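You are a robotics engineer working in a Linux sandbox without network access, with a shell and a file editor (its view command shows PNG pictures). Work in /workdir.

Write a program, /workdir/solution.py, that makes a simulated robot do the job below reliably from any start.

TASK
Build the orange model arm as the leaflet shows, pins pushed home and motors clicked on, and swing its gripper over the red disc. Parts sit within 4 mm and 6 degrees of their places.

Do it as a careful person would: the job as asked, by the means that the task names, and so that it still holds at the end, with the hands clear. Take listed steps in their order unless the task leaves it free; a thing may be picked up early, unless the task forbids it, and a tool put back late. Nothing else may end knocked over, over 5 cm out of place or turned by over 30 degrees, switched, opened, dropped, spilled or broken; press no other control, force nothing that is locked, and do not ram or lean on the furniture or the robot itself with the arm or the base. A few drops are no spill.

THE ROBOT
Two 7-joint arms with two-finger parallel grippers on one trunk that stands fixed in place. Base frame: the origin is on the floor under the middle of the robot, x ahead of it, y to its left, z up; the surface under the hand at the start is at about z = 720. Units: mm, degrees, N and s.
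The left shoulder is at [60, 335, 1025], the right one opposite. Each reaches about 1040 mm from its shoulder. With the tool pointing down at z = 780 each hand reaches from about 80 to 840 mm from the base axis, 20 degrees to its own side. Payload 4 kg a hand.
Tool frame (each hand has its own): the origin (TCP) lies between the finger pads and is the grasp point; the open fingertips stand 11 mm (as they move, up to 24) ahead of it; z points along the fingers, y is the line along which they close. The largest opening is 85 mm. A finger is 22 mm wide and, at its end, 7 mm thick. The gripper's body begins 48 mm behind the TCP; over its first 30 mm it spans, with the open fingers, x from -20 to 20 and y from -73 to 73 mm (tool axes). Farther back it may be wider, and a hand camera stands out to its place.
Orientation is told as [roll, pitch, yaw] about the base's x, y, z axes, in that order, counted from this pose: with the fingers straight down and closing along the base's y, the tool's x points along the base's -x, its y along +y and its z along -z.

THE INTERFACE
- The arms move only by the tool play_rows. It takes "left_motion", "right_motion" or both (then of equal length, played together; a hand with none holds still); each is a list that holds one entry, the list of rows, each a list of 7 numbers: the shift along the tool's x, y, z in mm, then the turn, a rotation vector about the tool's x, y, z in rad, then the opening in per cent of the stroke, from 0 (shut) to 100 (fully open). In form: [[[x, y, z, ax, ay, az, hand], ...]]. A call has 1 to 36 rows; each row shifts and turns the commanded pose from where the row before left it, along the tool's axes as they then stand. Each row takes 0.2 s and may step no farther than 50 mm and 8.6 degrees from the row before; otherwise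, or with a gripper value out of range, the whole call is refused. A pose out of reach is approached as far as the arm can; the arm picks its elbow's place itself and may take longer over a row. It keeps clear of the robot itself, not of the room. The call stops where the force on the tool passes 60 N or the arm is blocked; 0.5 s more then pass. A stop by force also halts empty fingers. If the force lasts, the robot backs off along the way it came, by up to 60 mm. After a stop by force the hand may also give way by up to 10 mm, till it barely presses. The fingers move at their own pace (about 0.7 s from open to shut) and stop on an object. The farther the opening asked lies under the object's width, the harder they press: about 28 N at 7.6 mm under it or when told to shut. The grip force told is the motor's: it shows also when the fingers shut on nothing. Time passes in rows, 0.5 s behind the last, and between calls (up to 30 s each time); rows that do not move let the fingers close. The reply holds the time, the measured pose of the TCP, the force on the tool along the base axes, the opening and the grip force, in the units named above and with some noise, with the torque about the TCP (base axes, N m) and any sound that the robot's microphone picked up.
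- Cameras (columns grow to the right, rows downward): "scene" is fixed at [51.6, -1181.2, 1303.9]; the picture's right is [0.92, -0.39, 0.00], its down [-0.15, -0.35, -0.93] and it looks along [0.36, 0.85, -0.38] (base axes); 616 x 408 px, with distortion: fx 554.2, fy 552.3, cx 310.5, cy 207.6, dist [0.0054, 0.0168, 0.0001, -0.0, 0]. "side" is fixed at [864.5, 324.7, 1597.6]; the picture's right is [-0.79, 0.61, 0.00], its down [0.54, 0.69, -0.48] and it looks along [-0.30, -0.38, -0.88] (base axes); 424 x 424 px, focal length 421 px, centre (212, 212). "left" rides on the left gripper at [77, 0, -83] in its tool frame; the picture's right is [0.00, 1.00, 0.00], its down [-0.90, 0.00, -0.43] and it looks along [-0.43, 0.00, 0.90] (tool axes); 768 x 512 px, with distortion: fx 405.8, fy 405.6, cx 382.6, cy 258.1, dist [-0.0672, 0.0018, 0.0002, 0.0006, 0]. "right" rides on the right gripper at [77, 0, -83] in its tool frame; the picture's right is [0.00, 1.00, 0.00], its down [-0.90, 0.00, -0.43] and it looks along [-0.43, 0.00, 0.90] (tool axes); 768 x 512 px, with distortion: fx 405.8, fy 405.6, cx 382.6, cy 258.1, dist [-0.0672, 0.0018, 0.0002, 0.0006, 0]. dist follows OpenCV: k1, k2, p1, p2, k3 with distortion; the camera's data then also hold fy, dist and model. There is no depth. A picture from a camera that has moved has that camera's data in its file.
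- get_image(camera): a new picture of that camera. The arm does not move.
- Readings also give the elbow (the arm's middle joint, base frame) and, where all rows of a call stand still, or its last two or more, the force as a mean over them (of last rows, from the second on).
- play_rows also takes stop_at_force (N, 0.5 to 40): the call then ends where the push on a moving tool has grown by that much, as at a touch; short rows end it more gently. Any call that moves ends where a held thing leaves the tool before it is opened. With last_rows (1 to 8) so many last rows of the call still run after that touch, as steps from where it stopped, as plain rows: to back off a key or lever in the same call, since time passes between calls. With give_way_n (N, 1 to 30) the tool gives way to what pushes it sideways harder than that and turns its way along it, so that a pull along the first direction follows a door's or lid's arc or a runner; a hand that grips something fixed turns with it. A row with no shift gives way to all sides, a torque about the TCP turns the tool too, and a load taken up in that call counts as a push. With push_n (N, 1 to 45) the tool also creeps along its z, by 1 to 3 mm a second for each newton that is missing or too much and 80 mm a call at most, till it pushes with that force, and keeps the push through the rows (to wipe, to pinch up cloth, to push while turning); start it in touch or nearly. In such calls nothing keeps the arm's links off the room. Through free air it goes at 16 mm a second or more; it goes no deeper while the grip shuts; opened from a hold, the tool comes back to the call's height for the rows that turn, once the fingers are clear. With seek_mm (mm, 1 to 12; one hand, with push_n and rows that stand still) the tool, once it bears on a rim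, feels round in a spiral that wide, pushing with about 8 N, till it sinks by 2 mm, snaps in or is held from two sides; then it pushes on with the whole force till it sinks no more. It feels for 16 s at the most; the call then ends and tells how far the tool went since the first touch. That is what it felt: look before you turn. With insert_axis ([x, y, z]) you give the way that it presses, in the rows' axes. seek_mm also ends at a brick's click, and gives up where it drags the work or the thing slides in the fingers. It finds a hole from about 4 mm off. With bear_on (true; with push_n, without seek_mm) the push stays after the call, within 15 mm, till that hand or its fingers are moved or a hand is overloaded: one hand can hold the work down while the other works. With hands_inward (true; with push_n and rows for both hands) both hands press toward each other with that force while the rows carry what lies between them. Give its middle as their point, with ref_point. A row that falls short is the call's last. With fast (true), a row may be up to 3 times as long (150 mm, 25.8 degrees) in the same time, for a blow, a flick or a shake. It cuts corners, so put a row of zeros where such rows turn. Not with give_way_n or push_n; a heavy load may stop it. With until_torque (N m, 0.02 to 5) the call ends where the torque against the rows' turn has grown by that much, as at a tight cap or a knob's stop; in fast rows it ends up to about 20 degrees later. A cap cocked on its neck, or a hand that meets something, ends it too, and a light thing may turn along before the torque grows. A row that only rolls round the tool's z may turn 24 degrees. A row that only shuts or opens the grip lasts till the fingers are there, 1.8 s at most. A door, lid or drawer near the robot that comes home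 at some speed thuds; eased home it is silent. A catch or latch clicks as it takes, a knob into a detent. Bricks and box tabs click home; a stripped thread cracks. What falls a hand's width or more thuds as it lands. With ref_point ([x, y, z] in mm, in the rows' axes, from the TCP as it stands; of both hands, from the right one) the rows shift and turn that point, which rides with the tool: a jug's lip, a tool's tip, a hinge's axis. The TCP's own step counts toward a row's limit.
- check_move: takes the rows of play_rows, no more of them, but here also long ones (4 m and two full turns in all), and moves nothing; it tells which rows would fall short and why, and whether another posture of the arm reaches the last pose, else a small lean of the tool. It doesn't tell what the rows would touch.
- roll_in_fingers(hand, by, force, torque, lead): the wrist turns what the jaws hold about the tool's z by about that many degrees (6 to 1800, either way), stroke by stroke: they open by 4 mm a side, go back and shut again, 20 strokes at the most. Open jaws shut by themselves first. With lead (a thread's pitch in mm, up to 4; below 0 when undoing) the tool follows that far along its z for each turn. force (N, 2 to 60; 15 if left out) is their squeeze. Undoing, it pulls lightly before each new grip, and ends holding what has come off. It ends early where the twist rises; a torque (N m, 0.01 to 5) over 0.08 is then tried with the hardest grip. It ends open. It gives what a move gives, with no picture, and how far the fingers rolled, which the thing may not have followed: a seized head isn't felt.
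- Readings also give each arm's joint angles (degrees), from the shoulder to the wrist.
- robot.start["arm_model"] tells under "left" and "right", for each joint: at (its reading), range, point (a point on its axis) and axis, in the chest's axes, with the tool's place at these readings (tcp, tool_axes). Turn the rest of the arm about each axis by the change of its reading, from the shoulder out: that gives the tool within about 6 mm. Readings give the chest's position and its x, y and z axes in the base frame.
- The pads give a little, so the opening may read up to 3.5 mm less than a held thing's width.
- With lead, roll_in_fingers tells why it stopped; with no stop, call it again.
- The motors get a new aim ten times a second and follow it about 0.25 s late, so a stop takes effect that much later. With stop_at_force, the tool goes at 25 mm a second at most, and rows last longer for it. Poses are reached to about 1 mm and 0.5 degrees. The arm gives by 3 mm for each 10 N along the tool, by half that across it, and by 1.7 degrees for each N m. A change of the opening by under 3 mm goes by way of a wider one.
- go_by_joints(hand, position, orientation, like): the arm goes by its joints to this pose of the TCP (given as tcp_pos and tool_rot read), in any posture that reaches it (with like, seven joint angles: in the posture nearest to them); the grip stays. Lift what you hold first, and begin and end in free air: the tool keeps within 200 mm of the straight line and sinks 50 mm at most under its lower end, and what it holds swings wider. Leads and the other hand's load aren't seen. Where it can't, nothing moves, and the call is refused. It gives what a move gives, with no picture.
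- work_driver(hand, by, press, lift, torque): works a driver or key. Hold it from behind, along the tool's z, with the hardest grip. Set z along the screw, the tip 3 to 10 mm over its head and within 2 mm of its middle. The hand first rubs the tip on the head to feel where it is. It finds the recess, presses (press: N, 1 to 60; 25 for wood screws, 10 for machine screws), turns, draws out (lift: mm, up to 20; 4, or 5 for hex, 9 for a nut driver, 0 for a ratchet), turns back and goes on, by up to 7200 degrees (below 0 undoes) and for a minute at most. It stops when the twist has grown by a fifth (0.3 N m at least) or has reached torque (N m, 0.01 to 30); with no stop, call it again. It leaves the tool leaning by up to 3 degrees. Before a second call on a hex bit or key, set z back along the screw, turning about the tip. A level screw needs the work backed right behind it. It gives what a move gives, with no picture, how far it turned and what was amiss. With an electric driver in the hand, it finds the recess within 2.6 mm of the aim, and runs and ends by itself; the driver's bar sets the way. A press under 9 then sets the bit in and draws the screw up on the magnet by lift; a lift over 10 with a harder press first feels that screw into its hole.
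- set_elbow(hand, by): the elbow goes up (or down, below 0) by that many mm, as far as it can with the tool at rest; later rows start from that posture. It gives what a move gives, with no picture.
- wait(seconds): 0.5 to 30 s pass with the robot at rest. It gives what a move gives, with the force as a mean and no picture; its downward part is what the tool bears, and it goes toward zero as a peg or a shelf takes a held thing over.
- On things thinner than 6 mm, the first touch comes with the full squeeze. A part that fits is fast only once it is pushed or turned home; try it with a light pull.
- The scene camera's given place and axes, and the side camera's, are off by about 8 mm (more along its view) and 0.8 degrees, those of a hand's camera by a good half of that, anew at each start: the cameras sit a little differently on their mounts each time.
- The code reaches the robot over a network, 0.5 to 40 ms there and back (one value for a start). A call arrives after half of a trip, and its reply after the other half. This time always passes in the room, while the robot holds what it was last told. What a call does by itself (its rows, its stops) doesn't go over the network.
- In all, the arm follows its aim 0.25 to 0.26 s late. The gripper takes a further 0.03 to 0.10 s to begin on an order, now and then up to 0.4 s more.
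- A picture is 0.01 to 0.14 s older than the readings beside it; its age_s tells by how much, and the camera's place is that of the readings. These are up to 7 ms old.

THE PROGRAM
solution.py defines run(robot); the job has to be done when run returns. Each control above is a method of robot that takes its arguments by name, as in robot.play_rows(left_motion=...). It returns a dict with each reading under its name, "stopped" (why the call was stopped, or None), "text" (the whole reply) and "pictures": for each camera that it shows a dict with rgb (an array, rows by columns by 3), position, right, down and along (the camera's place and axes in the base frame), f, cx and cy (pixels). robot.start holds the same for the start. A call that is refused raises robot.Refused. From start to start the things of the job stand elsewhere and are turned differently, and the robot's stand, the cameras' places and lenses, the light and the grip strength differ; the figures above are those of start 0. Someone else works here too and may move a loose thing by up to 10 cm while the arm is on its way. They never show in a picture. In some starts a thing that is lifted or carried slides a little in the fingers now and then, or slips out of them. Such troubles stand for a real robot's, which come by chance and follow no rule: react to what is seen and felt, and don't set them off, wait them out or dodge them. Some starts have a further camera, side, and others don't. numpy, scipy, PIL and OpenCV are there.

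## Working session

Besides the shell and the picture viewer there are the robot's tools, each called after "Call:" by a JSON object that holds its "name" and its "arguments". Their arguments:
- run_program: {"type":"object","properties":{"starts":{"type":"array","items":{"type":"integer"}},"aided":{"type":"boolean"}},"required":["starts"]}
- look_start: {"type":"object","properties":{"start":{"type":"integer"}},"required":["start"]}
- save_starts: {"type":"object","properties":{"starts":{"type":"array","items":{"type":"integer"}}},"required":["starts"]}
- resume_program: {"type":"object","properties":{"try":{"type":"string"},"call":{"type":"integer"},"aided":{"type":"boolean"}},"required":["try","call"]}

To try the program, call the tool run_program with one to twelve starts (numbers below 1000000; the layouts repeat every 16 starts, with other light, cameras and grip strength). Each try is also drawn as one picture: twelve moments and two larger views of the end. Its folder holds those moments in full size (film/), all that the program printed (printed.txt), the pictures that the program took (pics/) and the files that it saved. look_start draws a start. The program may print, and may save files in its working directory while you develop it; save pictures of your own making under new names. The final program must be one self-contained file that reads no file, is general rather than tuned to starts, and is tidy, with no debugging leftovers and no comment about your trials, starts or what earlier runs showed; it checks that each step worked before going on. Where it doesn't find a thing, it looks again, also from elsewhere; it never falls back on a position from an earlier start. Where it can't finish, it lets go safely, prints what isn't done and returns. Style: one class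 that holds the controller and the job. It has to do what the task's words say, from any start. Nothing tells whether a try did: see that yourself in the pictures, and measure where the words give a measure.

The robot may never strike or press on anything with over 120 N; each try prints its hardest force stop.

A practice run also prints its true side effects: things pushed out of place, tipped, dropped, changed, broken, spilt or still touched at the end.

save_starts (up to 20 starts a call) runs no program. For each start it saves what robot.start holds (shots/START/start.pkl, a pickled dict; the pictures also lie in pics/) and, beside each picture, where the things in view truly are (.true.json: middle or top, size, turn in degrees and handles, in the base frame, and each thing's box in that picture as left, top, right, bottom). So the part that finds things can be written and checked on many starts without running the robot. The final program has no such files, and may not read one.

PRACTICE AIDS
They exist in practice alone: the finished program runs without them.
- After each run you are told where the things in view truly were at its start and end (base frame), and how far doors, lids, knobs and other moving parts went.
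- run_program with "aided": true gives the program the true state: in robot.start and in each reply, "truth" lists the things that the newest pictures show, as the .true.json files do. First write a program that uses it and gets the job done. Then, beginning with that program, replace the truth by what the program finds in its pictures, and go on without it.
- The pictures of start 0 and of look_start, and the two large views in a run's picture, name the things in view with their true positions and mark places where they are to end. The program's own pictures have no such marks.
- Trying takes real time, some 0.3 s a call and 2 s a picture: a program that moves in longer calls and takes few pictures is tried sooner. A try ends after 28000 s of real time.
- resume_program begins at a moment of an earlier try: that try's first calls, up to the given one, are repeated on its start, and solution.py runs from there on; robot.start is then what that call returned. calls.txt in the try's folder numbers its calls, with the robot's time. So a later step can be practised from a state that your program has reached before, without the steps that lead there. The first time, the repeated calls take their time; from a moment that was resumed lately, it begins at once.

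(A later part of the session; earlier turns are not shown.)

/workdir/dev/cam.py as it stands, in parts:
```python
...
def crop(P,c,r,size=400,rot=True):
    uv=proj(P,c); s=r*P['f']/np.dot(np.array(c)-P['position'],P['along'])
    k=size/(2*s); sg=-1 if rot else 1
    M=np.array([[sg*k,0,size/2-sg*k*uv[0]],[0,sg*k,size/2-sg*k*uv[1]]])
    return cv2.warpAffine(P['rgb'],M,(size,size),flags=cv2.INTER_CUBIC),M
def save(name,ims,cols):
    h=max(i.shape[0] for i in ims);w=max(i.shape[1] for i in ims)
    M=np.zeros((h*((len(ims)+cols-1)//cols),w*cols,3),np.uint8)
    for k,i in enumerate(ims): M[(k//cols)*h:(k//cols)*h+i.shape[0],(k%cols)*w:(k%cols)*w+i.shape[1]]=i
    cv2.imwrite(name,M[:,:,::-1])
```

View /workdir/runs/032_start130/film.png

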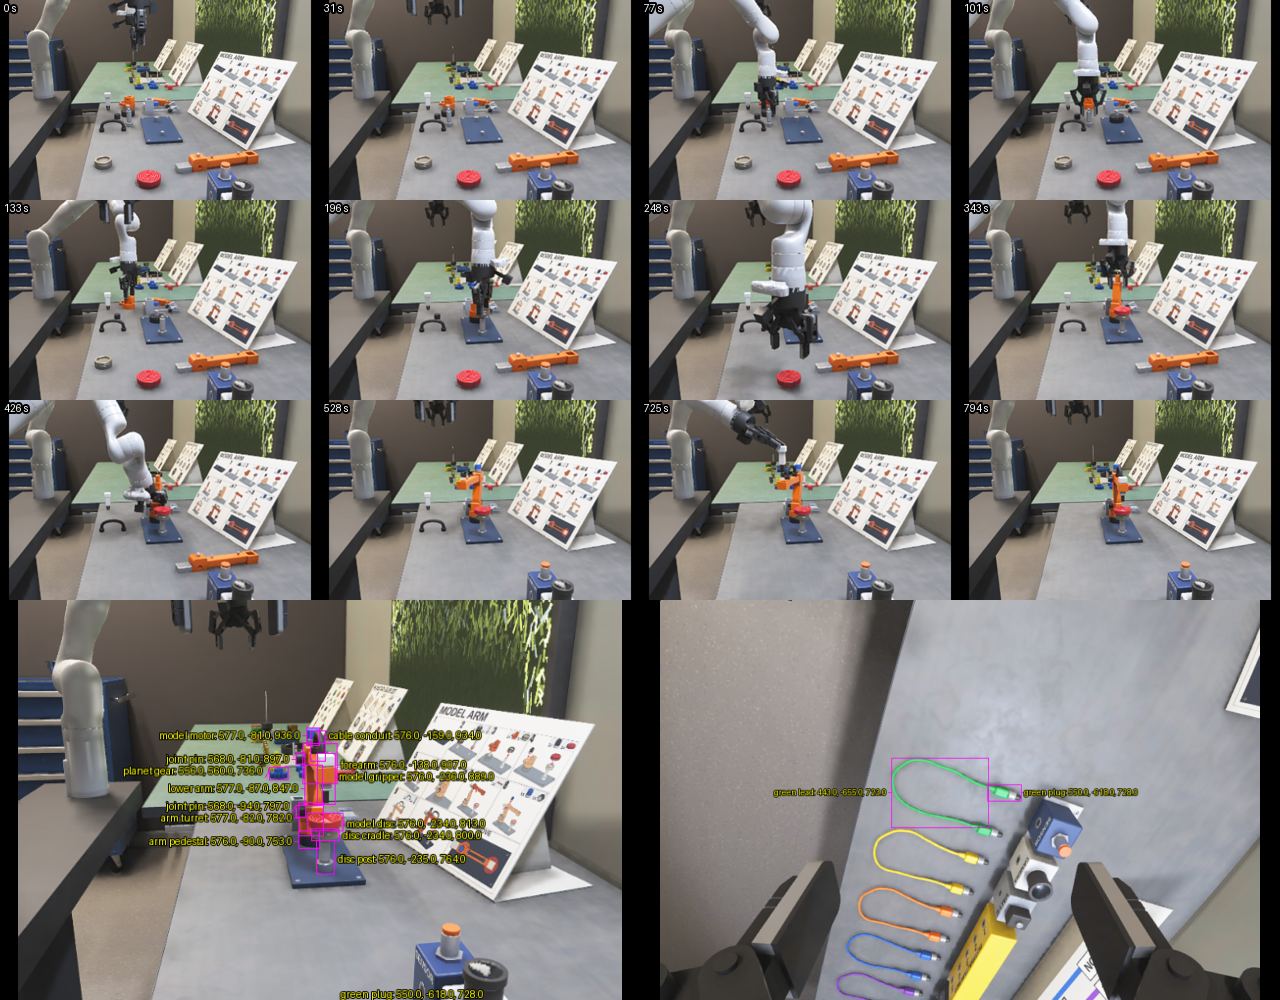

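```bash
cd /workdir && cat > dev/endviews.py <<'E'
import sys,glob
from PIL import Image
rows=[]
for run in sys.argv[1:]:
    fs=sorted(glob.glob(f'runs/{run}/pics/*_left.png')+glob.glob(f'runs/{run}/pics/*_right.png'),key=lambda f:int(f.split('/')[-1].split('_')[0]))[-3:]
    rows.append([Image.open(f).convert('RGB').crop((184,56,584,456)).resize((500,500),Image.LANCZOS) for f in fs])
im=Image.new('RGB',(1500,500*len(rows)))
for j,r in enumerate(rows):
    for i,p in enumerate(r): im.paste(p,(500*i,500*j))
im.save('v/a.png')
E
python3 dev/endviews.py 032_start130 032_start127
```

```text
(no output)
```

View /workdir/v/a.png

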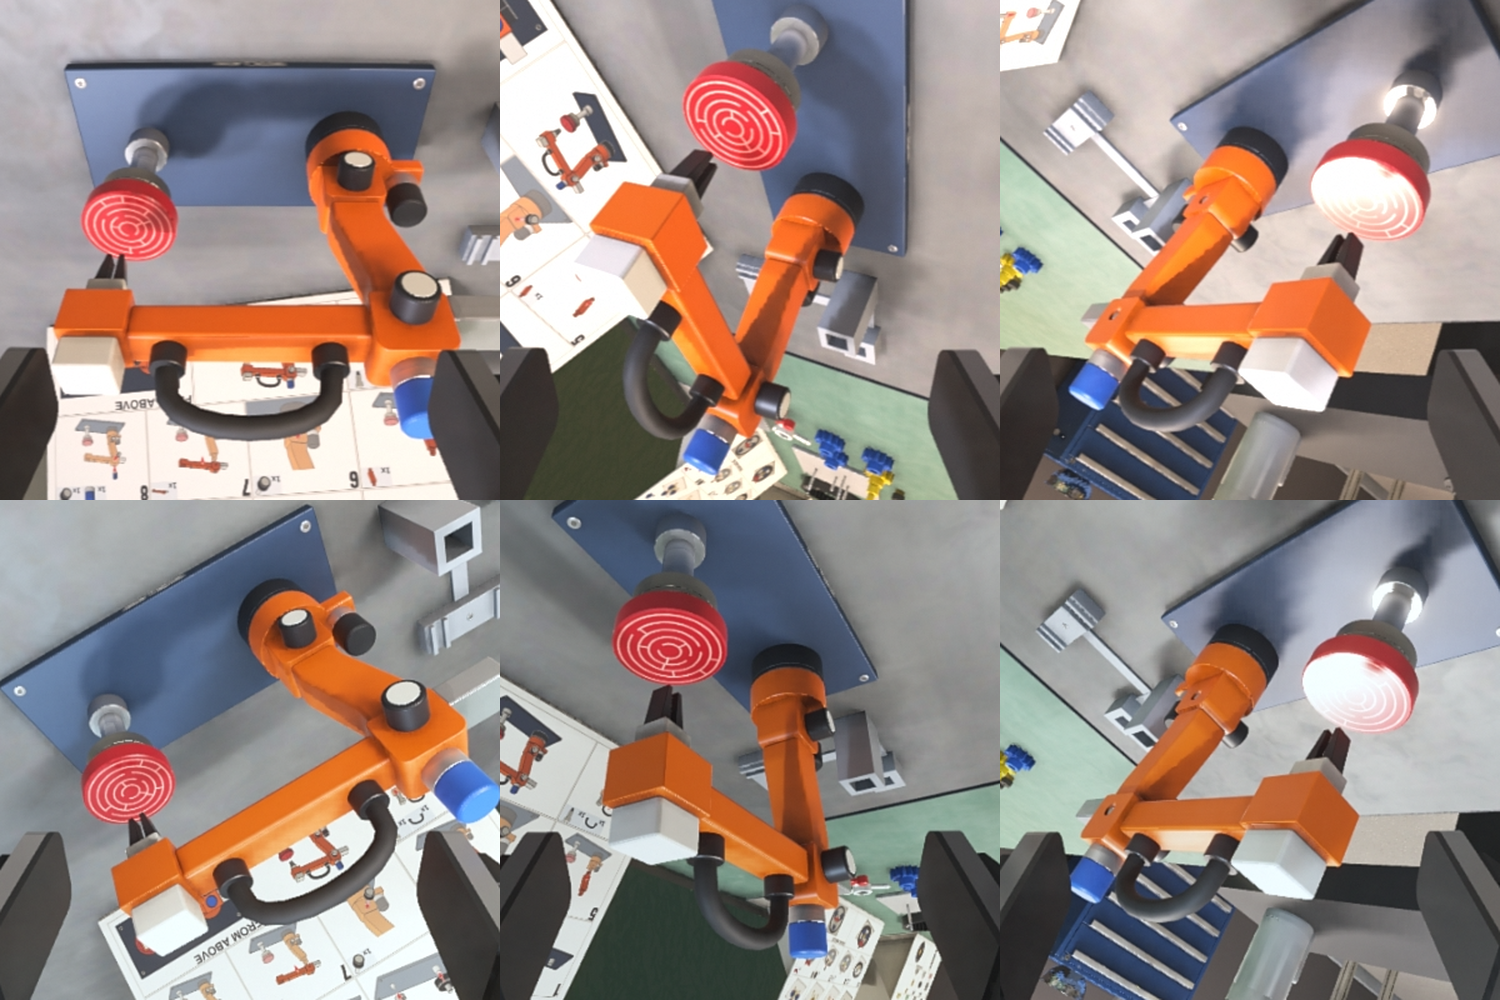

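Call:
{"name": "run_program", "arguments": {"starts": [132,133,134,135,148,149,150,151,136,137,138,139]}}

```text
start 132: the program ran to its end; ended at 1047 s after 727 calls; force stops 0; side effects: none; picture: runs/033_start132/film.png
truly, at the start (base frame, mm): disc post middle [707.0, -39.0, 754.0], turned -15.0 degrees; disc cradle middle [463.0, -346.0, 730.0], turned -86.0 degrees; model disc middle [425.0, -214.0, 729.0], turned 166.0 degrees; arm pedestal middle [389.0, 210.0, 743.0], turned -95.0 degrees; arm turret middle [489.0, 151.0, 748.0], turned -12.0 degrees; lower arm middle [490.0, -34.0, 734.0], turned 3.0 degrees; joint pin middle [666.0, 215.0, 740.0], turned -90.0 degrees; forearm middle [692.0, -196.0, 742.0], turned -117.0 degrees; joint pin middle [665.0, 145.0, 739.0], turned -90.0 degrees; model gripper middle [712.0, 52.0, 760.0], turned -11.0 degrees; cable conduit middle [403.0, -62.0, 743.0], turned 49.0 degrees; model motor middle [427.0, 27.0, 735.0], turned 79.0 degrees; model motor middle [556.0, -232.0, 735.0], turned -30.0 degrees
truly, at the end (base frame, mm): disc post middle [576.0, -135.0, 764.0], turned 55.0 degrees; disc cradle middle [575.0, -135.0, 800.0], turned -93.0 degrees; model disc middle [576.0, -135.0, 813.0], turned 166.0 degrees; arm pedestal middle [576.0, 10.0, 753.0], turned 97.0 degrees; arm turret middle [577.0, 18.0, 782.0], turned -90.0 degrees; lower arm middle [576.0, 12.0, 847.0], turned 90.0 degrees; joint pin middle [568.0, 6.0, 796.0], turned -90.0 degrees; forearm middle [576.0, -38.0, 907.0], turned -91.0 degrees; joint pin middle [568.0, 19.0, 897.0], turned -90.0 degrees; model gripper middle [575.0, -136.0, 889.0], turned -91.0 degrees; cable conduit middle [576.0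, -59.0, 934.0], turned -90.0 degrees; model motor middle [577.0, 41.0, 793.0], turned -50.0 degrees; model motor middle [577.0, 19.0, 936.0], turned -90.0 degrees; green lead middle [443.0, -555.0, 723.0]; green plug middle [550.0, -518.0, 728.0], turned -90.0 degrees; green plug middle [550.0, -592.0, 728.0], turned -90.0 degrees
The conduit slipped out of the fingers.
The gripper slipped out of the fingers.
The arm is built, and its gripper hangs over the disc.

start 133: the program ran to its end; ended at 943 s after 668 calls; force stops 0; side effects: none; picture: runs/033_start133/film.png
truly, at the start (base frame, mm): disc post middle [513.0, -90.0, 754.0], turned 50.0 degrees; disc cradle middle [756.0, -154.0, 730.0], turned 8.0 degrees; model disc middle [488.0, -312.0, 729.0], turned 111.0 degrees; arm pedestal middle [516.0, 114.0, 743.0], turned 54.0 degrees; arm turret middle [495.0, -8.0, 748.0], turned 11.0 degrees; lower arm middle [774.0, -9.0, 734.0], turned -142.0 degrees; joint pin middle [716.0, 215.0, 740.0], turned -90.0 degrees; forearm middle [679.0, -335.0, 742.0], turned 76.0 degrees; joint pin middle [715.0, 145.0, 739.0], turned -90.0 degrees; model gripper middle [492.0, 189.0, 760.0], turned -21.0 degrees; cable conduit middle [597.0, -281.0, 743.0], turned 79.0 degrees; model motor middle [510.0, 298.0, 735.0], turned 20.0 degrees; model motor middle [490.0, -244.0, 735.0], turned 163.0 degrees
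truly, at the end (base frame, mm): disc post middle [626.0, -135.0, 764.0], turned 130.0 degrees; disc cradle middle [626.0, -134.0, 800.0], turned 131.0 degrees; model disc middle [627.0, -134.0, 813.0], turned -135.0 degrees; arm pedestal middle [626.0, 10.0, 753.0], turned -63.0 degrees; arm turret middle [627.0, 18.0, 782.0], turned -90.0 degrees; lower arm middle [626.0, 13.0, 847.0], turned 91.0 degrees; joint pin middle [618.0, 6.0, 797.0], turned -90.0 degrees; forearm middle [627.0, -38.0, 907.0], turned -90.0 degrees; joint pin middle [618.0, 20.0, 897.0], turned -92.0 degrees; model gripper middle [627.0, -136.0, 889.0], turned -90.0 degrees; cable conduit middle [626.0, -59.0, 934.0], turned 90.0 degrees; model motor middle [627.0, 42.0, 793.0], turned -63.0 degrees; model motor middle [627.0, 19.0, 936.0], turned -140.0 degrees; green lead middle [493.0, -555.0, 723.0]; green plug middle [600.0, -518.0, 728.0], turned -90.0 degrees; green plug middle [600.0, -592.0, 728.0], turned -90.0 degrees
The pedestal slipped out of the fingers.
The pedestal slipped out of the fingers.
The cradle slipped out of the fingers.
The forearm slipped out of the fingers.
The arm is built, and its gripper hangs over the disc.

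start 134: the program ran to its end; ended at 729 s after 541 calls; force stops 0; side effects: none; picture: runs/033_start134/film.png
truly, at the start (base frame, mm): disc post middle [428.0, -20.0, 754.0], turned -83.0 degrees; disc cradle middle [452.0, -190.0, 730.0], turned -41.0 degrees; model disc middle [531.0, -346.0, 729.0], turned -24.0 degrees; arm pedestal middle [756.0, 61.0, 743.0], turned -60.0 degrees; arm turret middle [497.0, 230.0, 748.0], turned 98.0 degrees; lower arm middle [497.0, 47.0, 734.0], turned -109.0 degrees; joint pin middle [716.0, 265.0, 740.0], turned -90.0 degrees; forearm middle [749.0, -187.0, 742.0], turned -79.0 degrees; joint pin middle [715.0, 195.0, 739.0], turned -90.0 degrees; model gripper middle [558.0, 333.0, 760.0], turned 33.0 degrees; cable conduit middle [650.0, -356.0, 743.0], turned 62.0 degrees; model motor middle [454.0, 17.0, 735.0], turned -2.0 degrees; model motor middle [453.0, -87.0, 735.0], turned -78.0 degrees
truly, at the end (base frame, mm): disc post middle [626.0, -85.0, 764.0], turned -124.0 degrees; disc cradle middle [626.0, -84.0, 800.0], turned -132.0 degrees; model disc middle [626.0, -84.0, 813.0], turned -98.0 degrees; arm pedestal middle [626.0, 60.0, 753.0], turned -79.0 degrees; arm turret middle [627.0, 68.0, 782.0], turned -91.0 degrees; lower arm middle [626.0, 62.0, 847.0], turned 90.0 degrees; joint pin middle [618.0, 56.0, 797.0], turned -92.0 degrees; forearm middle [627.0, 12.0, 907.0], turned -90.0 degrees; joint pin middle [618.0, 69.0, 897.0], turned -90.0 degrees; model gripper middle [626.0, -86.0, 889.0], turned 90.0 degrees; cable conduit middle [626.0, -9.0, 934.0], turned 90.0 degrees; model motor middle [627.0, 92.0, 793.0], turned -172.0 degrees; model motor middle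 [627.0, 69.0, 936.0], turned -53.0 degrees; green lead middle [493.0, -505.0, 723.0]; yellow lead middle [493.0, -640.0, 723.0]; green plug middle [600.0, -542.0, 728.0], turned -90.0 degrees
The arm is built, and its gripper hangs over the disc.

start 135: the program ran to its end; ended at 856 s after 612 calls; force stops 0; side effects: none; picture: runs/033_start135/film.png
truly, at the start (base frame, mm): disc post middle [636.0, -260.0, 754.0], turned -152.0 degrees; disc cradle middle [603.0, -377.0, 730.0], turned 47.0 degrees; model disc middle [501.0, -333.0, 729.0], turned 95.0 degrees; arm pedestal middle [416.0, 77.0, 743.0], turned 103.0 degrees; arm turret middle [456.0, 291.0, 748.0], turned -177.0 degrees; lower arm middle [765.0, 213.0, 734.0], turned 44.0 degrees; joint pin middle [666.0, 215.0, 740.0], turned -90.0 degrees; forearm middle [724.0, -231.0, 742.0], turned -104.0 degrees; joint pin middle [665.0, 145.0, 739.0], turned -90.0 degrees; model gripper middle [552.0, 306.0, 760.0], turned 151.0 degrees; cable conduit middle [414.0, -81.0, 743.0], turned 1.0 degrees; model motor middle [729.0, 31.0, 735.0], turned -92.0 degrees; model motor middle [685.0, 38.0, 735.0], turned 1.0 degrees; model arm leaflet middle [892.0, -105.0, 853.0], turned -88.0 degrees
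truly, at the end (base frame, mm): disc post middle [576.0, -135.0, 764.0], turned -140.0 degrees; disc cradle middle [577.0, -135.0, 800.0], turned -90.0 degrees; model disc middle [576.0, -135.0, 813.0], turned -24.0 degrees; arm pedestal middle [576.0, 10.0, 753.0], turned -33.0 degrees; arm turret middle [577.0, 18.0, 782.0], turned -90.0 degrees; lower arm middle [576.0, 13.0, 847.0], turned -90.0 degrees; joint pin middle [568.0, 6.0, 797.0], turned -90.0 degrees; forearm middle [576.0, -37.0, 907.0], turned -90.0 degrees; joint pin middle [568.0, 19.0, 897.0], turned -90.0 degrees; model gripper middle [576.0, -135.0, 889.0], turned 90.0 degrees; cable conduit middle [576.0, -59.0, 934.0], turned 90.0 degrees; model motor middle [577.0, 42.0, 793.0], turned -141.0 degrees; model motor middle [577.0, 20.0, 936.0], turned 170.0 degrees; green lead middle [443.0, -555.0, 723.0]; green plug middle [550.0, -518.0, 728.0], turned -90.0 degrees; green plug middle [550.0, -592.0, 728.0], turned -90.0 degrees
The turret slipped out of the fingers.
The turret slipped out of the fingers.
The arm is built, and its gripper hangs over the disc.

start 148: the program ran to its end; ended at 755 s after 542 calls; force stops 0; side effects: none; picture: runs/033_start148/film.png
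truly, at the start (base frame, mm): disc post middle [707.0, -39.0, 754.0], turned -15.0 degrees; disc cradle middle [463.0, -346.0, 730.0], turned -86.0 degrees; model disc middle [425.0, -214.0, 729.0], turned 166.0 degrees; arm pedestal middle [389.0, 211.0, 743.0], turned -95.0 degrees; arm turret middle [488.0, 151.0, 748.0], turned -12.0 degrees; lower arm middle [490.0, -34.0, 734.0], turned 3.0 degrees; joint pin middle [666.0, 215.0, 740.0], turned -90.0 degrees; forearm middle [692.0, -195.0, 742.0], turned -117.0 degrees; joint pin middle [665.0, 145.0, 739.0], turned -90.0 degrees; model gripper middle [712.0, 52.0, 760.0], turned -11.0 degrees; cable conduit middle [403.0, -62.0, 743.0], turned 49.0 degrees; model motor middle [427.0, 27.0, 735.0], turned 79.0 degrees; model motor middle [556.0, -231.0, 735.0], turned -30.0 degrees; green plug middle [550.0, -518.0, 728.0], turned -90.0 degrees; model arm leaflet middle [901.0, -20.0, 853.0], turned -90.0 degrees
truly, at the end (base frame, mm): disc post middle [576.0, -135.0, 764.0], turned -84.0 degrees; disc cradle middle [576.0, -135.0, 800.0], turned -175.0 degrees; model disc middle [577.0, -135.0, 813.0], turned 63.0 degrees; arm pedestal middle [576.0, 10.0, 753.0], turned 179.0 degrees; arm turret middle [577.0, 18.0, 782.0], turned -91.0 degrees; lower arm middle [577.0, 13.0, 847.0], turned 90.0 degrees; joint pin middle [568.0, 7.0, 797.0], turned -92.0 degrees; forearm middle [576.0, -37.0, 907.0], turned -91.0 degrees; joint pin middle [568.0, 19.0, 897.0], turned -90.0 degrees; model gripper middle [575.0, -135.0, 889.0], turned -91.0 degrees; cable conduit middle [575.0, -59.0, 934.0], turned 90.0 degrees; model motor middle [577.0, 42.0, 793.0], turned 113.0 degrees; model motor middle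 [577.0, 20.0, 936.0], turned 176.0 degrees; green lead middle [443.0, -555.0, 723.0]; green plug middle [550.0, -518.0, 728.0], turned -90.0 degrees; green plug middle [550.0, -592.0, 728.0], turned -90.0 degrees
The arm is built, and its gripper hangs over the disc.

start 149: the program ran to its end; ended at 681 s after 525 calls; force stops 0; side effects: none; picture: runs/033_start149/film.png
truly, at the start (base frame, mm): disc post middle [513.0, -90.0, 754.0], turned 50.0 degrees; disc cradle middle [756.0, -154.0, 730.0], turned 8.0 degrees; model disc middle [488.0, -312.0, 729.0], turned 111.0 degrees; arm pedestal middle [516.0, 114.0, 743.0], turned 54.0 degrees; arm turret middle [495.0, -8.0, 748.0], turned 11.0 degrees; lower arm middle [774.0, -9.0, 734.0], turned -142.0 degrees; joint pin middle [716.0, 215.0, 740.0], turned -90.0 degrees; forearm middle [679.0, -335.0, 742.0], turned 76.0 degrees; joint pin middle [715.0, 145.0, 739.0], turned -90.0 degrees; model gripper middle [492.0, 189.0, 760.0], turned -21.0 degrees; cable conduit middle [597.0, -281.0, 743.0], turned 79.0 degrees; model motor middle [510.0, 298.0, 735.0], turned 20.0 degrees; model motor middle [490.0, -244.0, 735.0], turned 163.0 degrees; green plug middle [600.0, -518.0, 728.0], turned -90.0 degrees; green lead middle [493.0, -555.0, 723.0]
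truly, at the end (base frame, mm): disc post middle [626.0, -135.0, 764.0], turned 102.0 degrees; disc cradle middle [626.0, -135.0, 800.0], turned 12.0 degrees; model disc middle [626.0, -135.0, 813.0], turned 30.0 degrees; arm pedestal middle [626.0, 10.0, 753.0], turned 106.0 degrees; arm turret middle [627.0, 18.0, 782.0], turned -90.0 degrees; lower arm middle [627.0, 13.0, 847.0], turned 91.0 degrees; joint pin middle [618.0, 5.0, 797.0], turned -92.0 degrees; forearm middle [627.0, -37.0, 907.0], turned -90.0 degrees; joint pin middle [618.0, 19.0, 897.0], turned -90.0 degrees; model gripper middle [627.0, -135.0, 889.0], turned 90.0 degrees; cable conduit middle [627.0, -59.0, 934.0], turned -90.0 degrees; model motor middle [627.0, 42.0, 793.0], turned 79.0 degrees; model motor middle [627.0, 20.0, 936.0], turned 9.0 degrees; green lead middle [493.0, -555.0, 723.0]; green plug middle [600.0, -518.0, 728.0], turned -90.0 degrees; green plug middle [600.0, -592.0, 728.0], turned -90.0 degrees
The arm is built, and its gripper hangs over the disc.

start 150: the program ran to its end; ended at 849 s after 609 calls; force stops 0; side effects: none; picture: runs/033_start150/film.png
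truly, at the start (base frame, mm): disc post middle [428.0, -20.0, 754.0], turned -83.0 degrees; disc cradle middle [452.0, -190.0, 730.0], turned -41.0 degrees; model disc middle [531.0, -346.0, 729.0], turned -24.0 degrees; arm pedestal middle [756.0, 61.0, 743.0], turned -60.0 degrees; arm turret middle [497.0, 230.0, 748.0], turned 98.0 degrees; lower arm middle [497.0, 48.0, 734.0], turned -109.0 degrees; joint pin middle [715.0, 265.0, 740.0], turned -90.0 degrees; forearm middle [749.0, -187.0, 742.0], turned -79.0 degrees; joint pin middle [715.0, 195.0, 739.0], turned -90.0 degrees; model gripper middle [558.0, 333.0, 760.0], turned 33.0 degrees; cable conduit middle [650.0, -356.0, 743.0], turned 62.0 degrees; model motor middle [454.0, 17.0, 735.0], turned -2.0 degrees; model motor middle [454.0, -87.0, 735.0], turned -78.0 degrees; green plug middle [600.0, -468.0, 728.0], turned -90.0 degrees
truly, at the end (base frame, mm): disc post middle [626.0, -84.0, 764.0], turned -51.0 degrees; disc cradle middle [626.0, -84.0, 800.0], turned 17.0 degrees; model disc middle [627.0, -83.0, 813.0], turned -89.0 degrees; arm pedestal middle [626.0, 60.0, 753.0], turned -81.0 degrees; arm turret middle [627.0, 68.0, 782.0], turned -90.0 degrees; lower arm middle [626.0, 63.0, 847.0], turned 90.0 degrees; joint pin middle [618.0, 56.0, 797.0], turned -90.0 degrees; forearm middle [627.0, 13.0, 907.0], turned -90.0 degrees; joint pin middle [618.0, 69.0, 897.0], turned -87.0 degrees; model gripper middle [627.0, -86.0, 889.0], turned -90.0 degrees; cable conduit middle [626.0, -9.0, 934.0], turned 90.0 degrees; model motor middle [627.0, 92.0, 793.0], turned 43.0 degrees; model motor middle [627.0, 70.0, 936.0], turned 173.0 degrees; green lead middle [493.0, -505.0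, 723.0]; yellow lead middle [493.0, -640.0, 723.0]; green plug middle [600.0, -542.0, 728.0], turned -90.0 degrees
The cradle slipped out of the fingers.
The gripper slipped out of the fingers.
The arm is built, and its gripper hangs over the disc.

start 151: the program ran to its end; ended at 842 s after 592 calls; force stops 0; side effects: none; picture: runs/033_start151/film.png
truly, at the start (base frame, mm): disc post middle [636.0, -260.0, 754.0], turned -152.0 degrees; disc cradle middle [604.0, -377.0, 730.0], turned 47.0 degrees; model disc middle [501.0, -332.0, 729.0], turned 95.0 degrees; arm pedestal middle [416.0, 77.0, 743.0], turned 103.0 degrees; arm turret middle [455.0, 291.0, 748.0], turned -177.0 degrees; lower arm middle [765.0, 213.0, 734.0], turned 44.0 degrees; joint pin middle [666.0, 215.0, 740.0], turned -90.0 degrees; forearm middle [724.0, -230.0, 742.0], turned -104.0 degrees; joint pin middle [665.0, 145.0, 739.0], turned -90.0 degrees; model gripper middle [552.0, 306.0, 760.0], turned 151.0 degrees; cable conduit middle [414.0, -81.0, 743.0], turned 1.0 degrees; model motor middle [729.0, 31.0, 735.0], turned -92.0 degrees; model motor middle [685.0, 38.0, 735.0], turned 1.0 degrees; planet gear middle [556.0, 660.0, 736.0], turned -90.0 degrees; crank middle [745.0, 610.0, 745.0], turned 0.0 degrees; planet gear middle [646.0, 660.0, 736.0], turned -68.0 degrees
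truly, at the end (base frame, mm): disc post middle [576.0, -135.0, 764.0], turned 175.0 degrees; disc cradle middle [577.0, -135.0, 800.0], turned -97.0 degrees; model disc middle [577.0, -135.0, 813.0], turned -44.0 degrees; arm pedestal middle [576.0, 10.0, 753.0], turned 140.0 degrees; arm turret middle [576.0, 18.0, 782.0], turned -90.0 degrees; lower arm middle [576.0, 13.0, 847.0], turned -89.0 degrees; joint pin middle [568.0, 5.0, 797.0], turned -88.0 degrees; forearm middle [576.0, -38.0, 907.0], turned -90.0 degrees; joint pin middle [568.0, 20.0, 897.0], turned -91.0 degrees; model gripper middle [577.0, -136.0, 889.0], turned -90.0 degrees; cable conduit middle [576.0, -59.0, 934.0], turned -90.0 degrees; model motor middle [576.0, 42.0, 793.0], turned -130.0 degrees; model motor middle [576.0, 19.0, 936.0], turned -161.0 degrees; green lead middle [443.0, -555.0, 723.0]; green plug middle [550.0, -518.0, 728.0], turned -90.0 degrees; green plug middle [550.0, -592.0, 728.0], turned -90.0 degrees
The blue motor slipped out of the fingers.
The arm is built, and its gripper hangs over the disc.

start 136: the program ran to its end; ended at 795 s after 600 calls; force stops 0; side effects: none; picture: runs/033_start136/film.png
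truly, at the start (base frame, mm): disc post middle [415.0, -146.0, 754.0], turned -152.0 degrees; disc cradle middle [391.0, -331.0, 730.0], turned 61.0 degrees; model disc middle [415.0, -455.0, 729.0], turned 101.0 degrees; arm pedestal middle [451.0, 126.0, 743.0], turned -88.0 degrees; arm turret middle [406.0, 224.0, 748.0], turned 96.0 degrees; lower arm middle [389.0, -1.0, 734.0], turned 85.0 degrees; joint pin middle [666.0, 165.0, 740.0], turned -90.0 degrees; forearm middle [671.0, -302.0, 742.0], turned -90.0 degrees; joint pin middle [665.0, 95.0, 739.0], turned -90.0 degrees; model gripper middle [542.0, -272.0, 760.0], turned -91.0 degrees; cable conduit middle [738.0, -257.0, 743.0], turned 124.0 degrees; model motor middle [378.0, -77.0, 735.0], turned -178.0 degrees; model motor middle [695.0, -147.0, 735.0], turned 41.0 degrees; green plug middle [550.0, -568.0, 728.0], turned -90.0 degrees; green lead middle [443.0, -605.0, 723.0]; green plug middle [550.0, -642.0, 728.0], turned -90.0 degrees
truly, at the end (base frame, mm): disc post middle [576.0, -185.0, 764.0], turned 123.0 degrees; disc cradle middle [576.0, -184.0, 800.0], turned 159.0 degrees; model disc middle [576.0, -185.0, 813.0], turned -93.0 degrees; arm pedestal middle [576.0, -40.0, 753.0], turned 27.0 degrees; arm turret middle [577.0, -32.0, 782.0], turned -91.0 degrees; lower arm middle [576.0, -37.0, 847.0], turned -90.0 degrees; joint pin middle [567.0, -45.0, 796.0], turned -90.0 degrees; forearm middle [576.0, -87.0, 907.0], turned -90.0 degrees; joint pin middle [568.0, -31.0, 897.0], turned -90.0 degrees; model gripper middle [576.0, -185.0, 889.0], turned -90.0 degrees; cable conduit middle [576.0, -109.0, 934.0], turned -90.0 degrees; model motor middle [577.0, -8.0,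 793.0], turned -10.0 degrees; model motor middle [577.0, -30.0, 936.0], turned -54.0 degrees; green lead middle [443.0, -605.0, 723.0]; green plug middle [550.0, -568.0, 728.0], turned -90.0 degrees; planet gear middle [556.0, 610.0, 736.0], turned -90.0 degrees
The arm is built, and its gripper hangs over the disc.

start 137: the program ran to its end; ended at 728 s after 524 calls; force stops 0; side effects: none; picture: runs/033_start137/film.png
truly, at the start (base frame, mm): disc post middle [668.0, -337.0, 754.0], turned -128.0 degrees; disc cradle middle [766.0, -380.0, 730.0], turned 58.0 degrees; model disc middle [494.0, -297.0, 729.0], turned -124.0 degrees; arm pedestal middle [455.0, 204.0, 743.0], turned 32.0 degrees; arm turret middle [395.0, 306.0, 748.0], turned 8.0 degrees; lower arm middle [692.0, 41.0, 735.0], turned 76.0 degrees; joint pin middle [666.0, 215.0, 740.0], turned -90.0 degrees; forearm middle [683.0, -132.0, 742.0], turned -109.0 degrees; joint pin middle [665.0, 145.0, 739.0], turned -90.0 degrees; model gripper middle [688.0, 279.0, 760.0], turned 76.0 degrees; cable conduit middle [422.0, -213.0, 743.0], turned 175.0 degrees; model motor middle [474.0, -50.0, 735.0], turned -150.0 degrees; model motor middle [465.0, 84.0, 735.0], turned -121.0 degrees
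truly, at the end (base frame, mm): disc post middle [576.0, -135.0, 764.0], turned 88.0 degrees; disc cradle middle [576.0, -134.0, 800.0], turned 58.0 degrees; model disc middle [575.0, -134.0, 813.0], turned 145.0 degrees; arm pedestal middle [576.0, 10.0, 753.0], turned -147.0 degrees; arm turret middle [577.0, 18.0, 782.0], turned -91.0 degrees; lower arm middle [577.0, 13.0, 847.0], turned -91.0 degrees; joint pin middle [568.0, 6.0, 797.0], turned -91.0 degrees; forearm middle [576.0, -37.0, 907.0], turned -91.0 degrees; joint pin middle [568.0, 20.0, 897.0], turned -91.0 degrees; model gripper middle [574.0, -136.0, 889.0], turned -91.0 degrees; cable conduit middle [575.0, -59.0, 934.0], turned 89.0 degrees; model motor middle [577.0, 42.0, 793.0], turned -88.0 degrees; model motor middle [577.0, 20.0, 936.0], turned 25.0 degrees; green lead middle [443.0, -555.0, 723.0]; green plug middle [550.0, -518.0, 728.0], turned -90.0 degrees; green plug middle [550.0, -592.0, 728.0], turned -90.0 degrees
The arm is built, and its gripper hangs over the disc.

start 138: the program ran to its end; ended at 758 s after 556 calls; force stops 0; side effects: none; picture: runs/033_start138/film.png
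truly, at the start (base frame, mm): disc post middle [692.0, -42.0, 754.0], turned -68.0 degrees; disc cradle middle [504.0, -540.0, 730.0], turned -30.0 degrees; model disc middle [502.0, -433.0, 729.0], turned 33.0 degrees; arm pedestal middle [433.0, 106.0, 743.0], turned 86.0 degrees; arm turret middle [714.0, 188.0, 748.0], turned -167.0 degrees; lower arm middle [398.0, -29.0, 734.0], turned -36.0 degrees; joint pin middle [666.0, 115.0, 740.0], turned -90.0 degrees; forearm middle [681.0, -325.0, 742.0], turned 70.0 degrees; joint pin middle [665.0, 45.0, 739.0], turned -90.0 degrees; model gripper middle [737.0, -111.0, 760.0], turned -165.0 degrees; cable conduit middle [411.0, -206.0, 743.0], turned 128.0 degrees; model motor middle [494.0, -194.0, 735.0], turned 84.0 degrees; model motor middle [397.0, -442.0, 735.0], turned 137.0 degrees
truly, at the end (base frame, mm): disc post middle [576.0, -235.0, 764.0], turned -114.0 degrees; disc cradle middle [577.0, -235.0, 800.0], turned -41.0 degrees; model disc middle [577.0, -234.0, 813.0], turned -111.0 degrees; arm pedestal middle [576.0, -90.0, 753.0], turned 104.0 degrees; arm turret middle [577.0, -81.0, 782.0], turned -90.0 degrees; lower arm middle [577.0, -87.0, 847.0], turned -90.0 degrees; joint pin middle [568.0, -94.0, 797.0], turned -89.0 degrees; forearm middle [577.0, -137.0, 907.0], turned -90.0 degrees; joint pin middle [568.0, -80.0, 897.0], turned -92.0 degrees; model gripper middle [577.0, -236.0, 889.0], turned -90.0 degrees; cable conduit middle [576.0, -159.0, 934.0], turned 90.0 degrees; model motor middle [577.0, -58.0, 793.0], turned -4.0 degrees; model motor middle [577.0, -80.0, 936.0], turned -58.0 degrees; planet gear middle [556.0, 560.0, 736.0], turned -90.0 degrees; sun gear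 middle [556.0, 650.0, 753.0], turned -90.0 degrees; green lead middle [443.0, -655.0, 723.0]
The lower arm slipped out of the fingers.
The arm is built, and its gripper hangs over the disc.

start 139: the program ran to its end; ended at 668 s after 500 calls; force stops 0; side effects: none; picture: runs/033_start139/film.png
truly, at the start (base frame, mm): disc post middle [487.0, -400.0, 754.0], turned -11.0 degrees; disc cradle middle [549.0, -309.0, 730.0], turned -165.0 degrees; model disc middle [669.0, -291.0, 729.0], turned 116.0 degrees; arm pedestal middle [726.0, 282.0, 743.0], turned 9.0 degrees; arm turret middle [523.0, 299.0, 748.0], turned 32.0 degrees; lower arm middle [526.0, 19.0, 734.0], turned 13.0 degrees; joint pin middle [716.0, 215.0, 740.0], turned -90.0 degrees; forearm middle [785.0, -273.0, 742.0], turned -79.0 degrees; joint pin middle [715.0, 145.0, 739.0], turned -90.0 degrees; model gripper middle [455.0, 54.0, 760.0], turned -47.0 degrees; cable conduit middle [527.0, 166.0, 743.0], turned 57.0 degrees; model motor middle [437.0, 228.0, 735.0], turned -150.0 degrees; model motor middle [512.0, -208.0, 735.0], turned 101.0 degrees; green plug middle [600.0, -518.0, 728.0], turned -90.0 degrees; green lead middle [493.0, -555.0, 723.0]
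truly, at the end (base frame, mm): disc post middle [626.0, -135.0, 764.0], turned -142.0 degrees; disc cradle middle [627.0, -135.0, 800.0], turned 145.0 degrees; model disc middle [627.0, -135.0, 813.0], turned -149.0 degrees; arm pedestal middle [626.0, 10.0, 753.0], turned -121.0 degrees; arm turret middle [627.0, 19.0, 782.0], turned -90.0 degrees; lower arm middle [626.0, 13.0, 847.0], turned 91.0 degrees; joint pin middle [618.0, 5.0, 797.0], turned -92.0 degrees; forearm middle [627.0, -37.0, 907.0], turned -90.0 degrees; joint pin middle [618.0, 20.0, 897.0], turned -91.0 degrees; model gripper middle [627.0, -135.0, 889.0], turned -90.0 degrees; cable conduit middle [627.0, -59.0, 934.0], turned 90.0 degrees; model motor middle [626.0, 42.0, 793.0], turned -62.0 degrees; model motor middle [627.0, 20.0, 936.0], turned -93.0 degrees; green lead middle [493.0, -555.0, 723.0]; green plug middle [600.0, -518.0, 728.0], turned -90.0 degrees; green plug middle [600.0, -592.0, 728.0], turned -90.0 degrees
The arm is built, and its gripper hangs over the disc.
```

```bash
cd /workdir && cmp solution.py runs/033_start139/solution.py && cmp solution.py runs/032_start120/solution.py && echo same-file; echo slips $(cat runs/03[23]_*/printed.txt | grep -c slipped) in $(grep -l slipped runs/03[23]_*/printed.txt | wc -l) tries; echo built $(grep -l "arm is built" runs/03[23]_*/printed.txt | wc -l); grep -n "print(" solution.py; grep -c "^class " solution.py; grep -nE "#.*(start [0-9]|trial|run [0-9]|TODO|debug)" solution.py; tail -4 solution.py
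```

```text
same-file
slips 19 in 12 tries
built 24
1077:                print(f"The {name} slipped out of the fingers.")
2267:            print("The arm is built, and its gripper hangs over the disc.")
2269:            print(f"Stopped: {reason}.")
2270:            print("Not done:", *(f"the {step.name};" for step in self.open_steps()), "the swing over the disc.")
2


def run(robot):
    Builder(robot).run()
```

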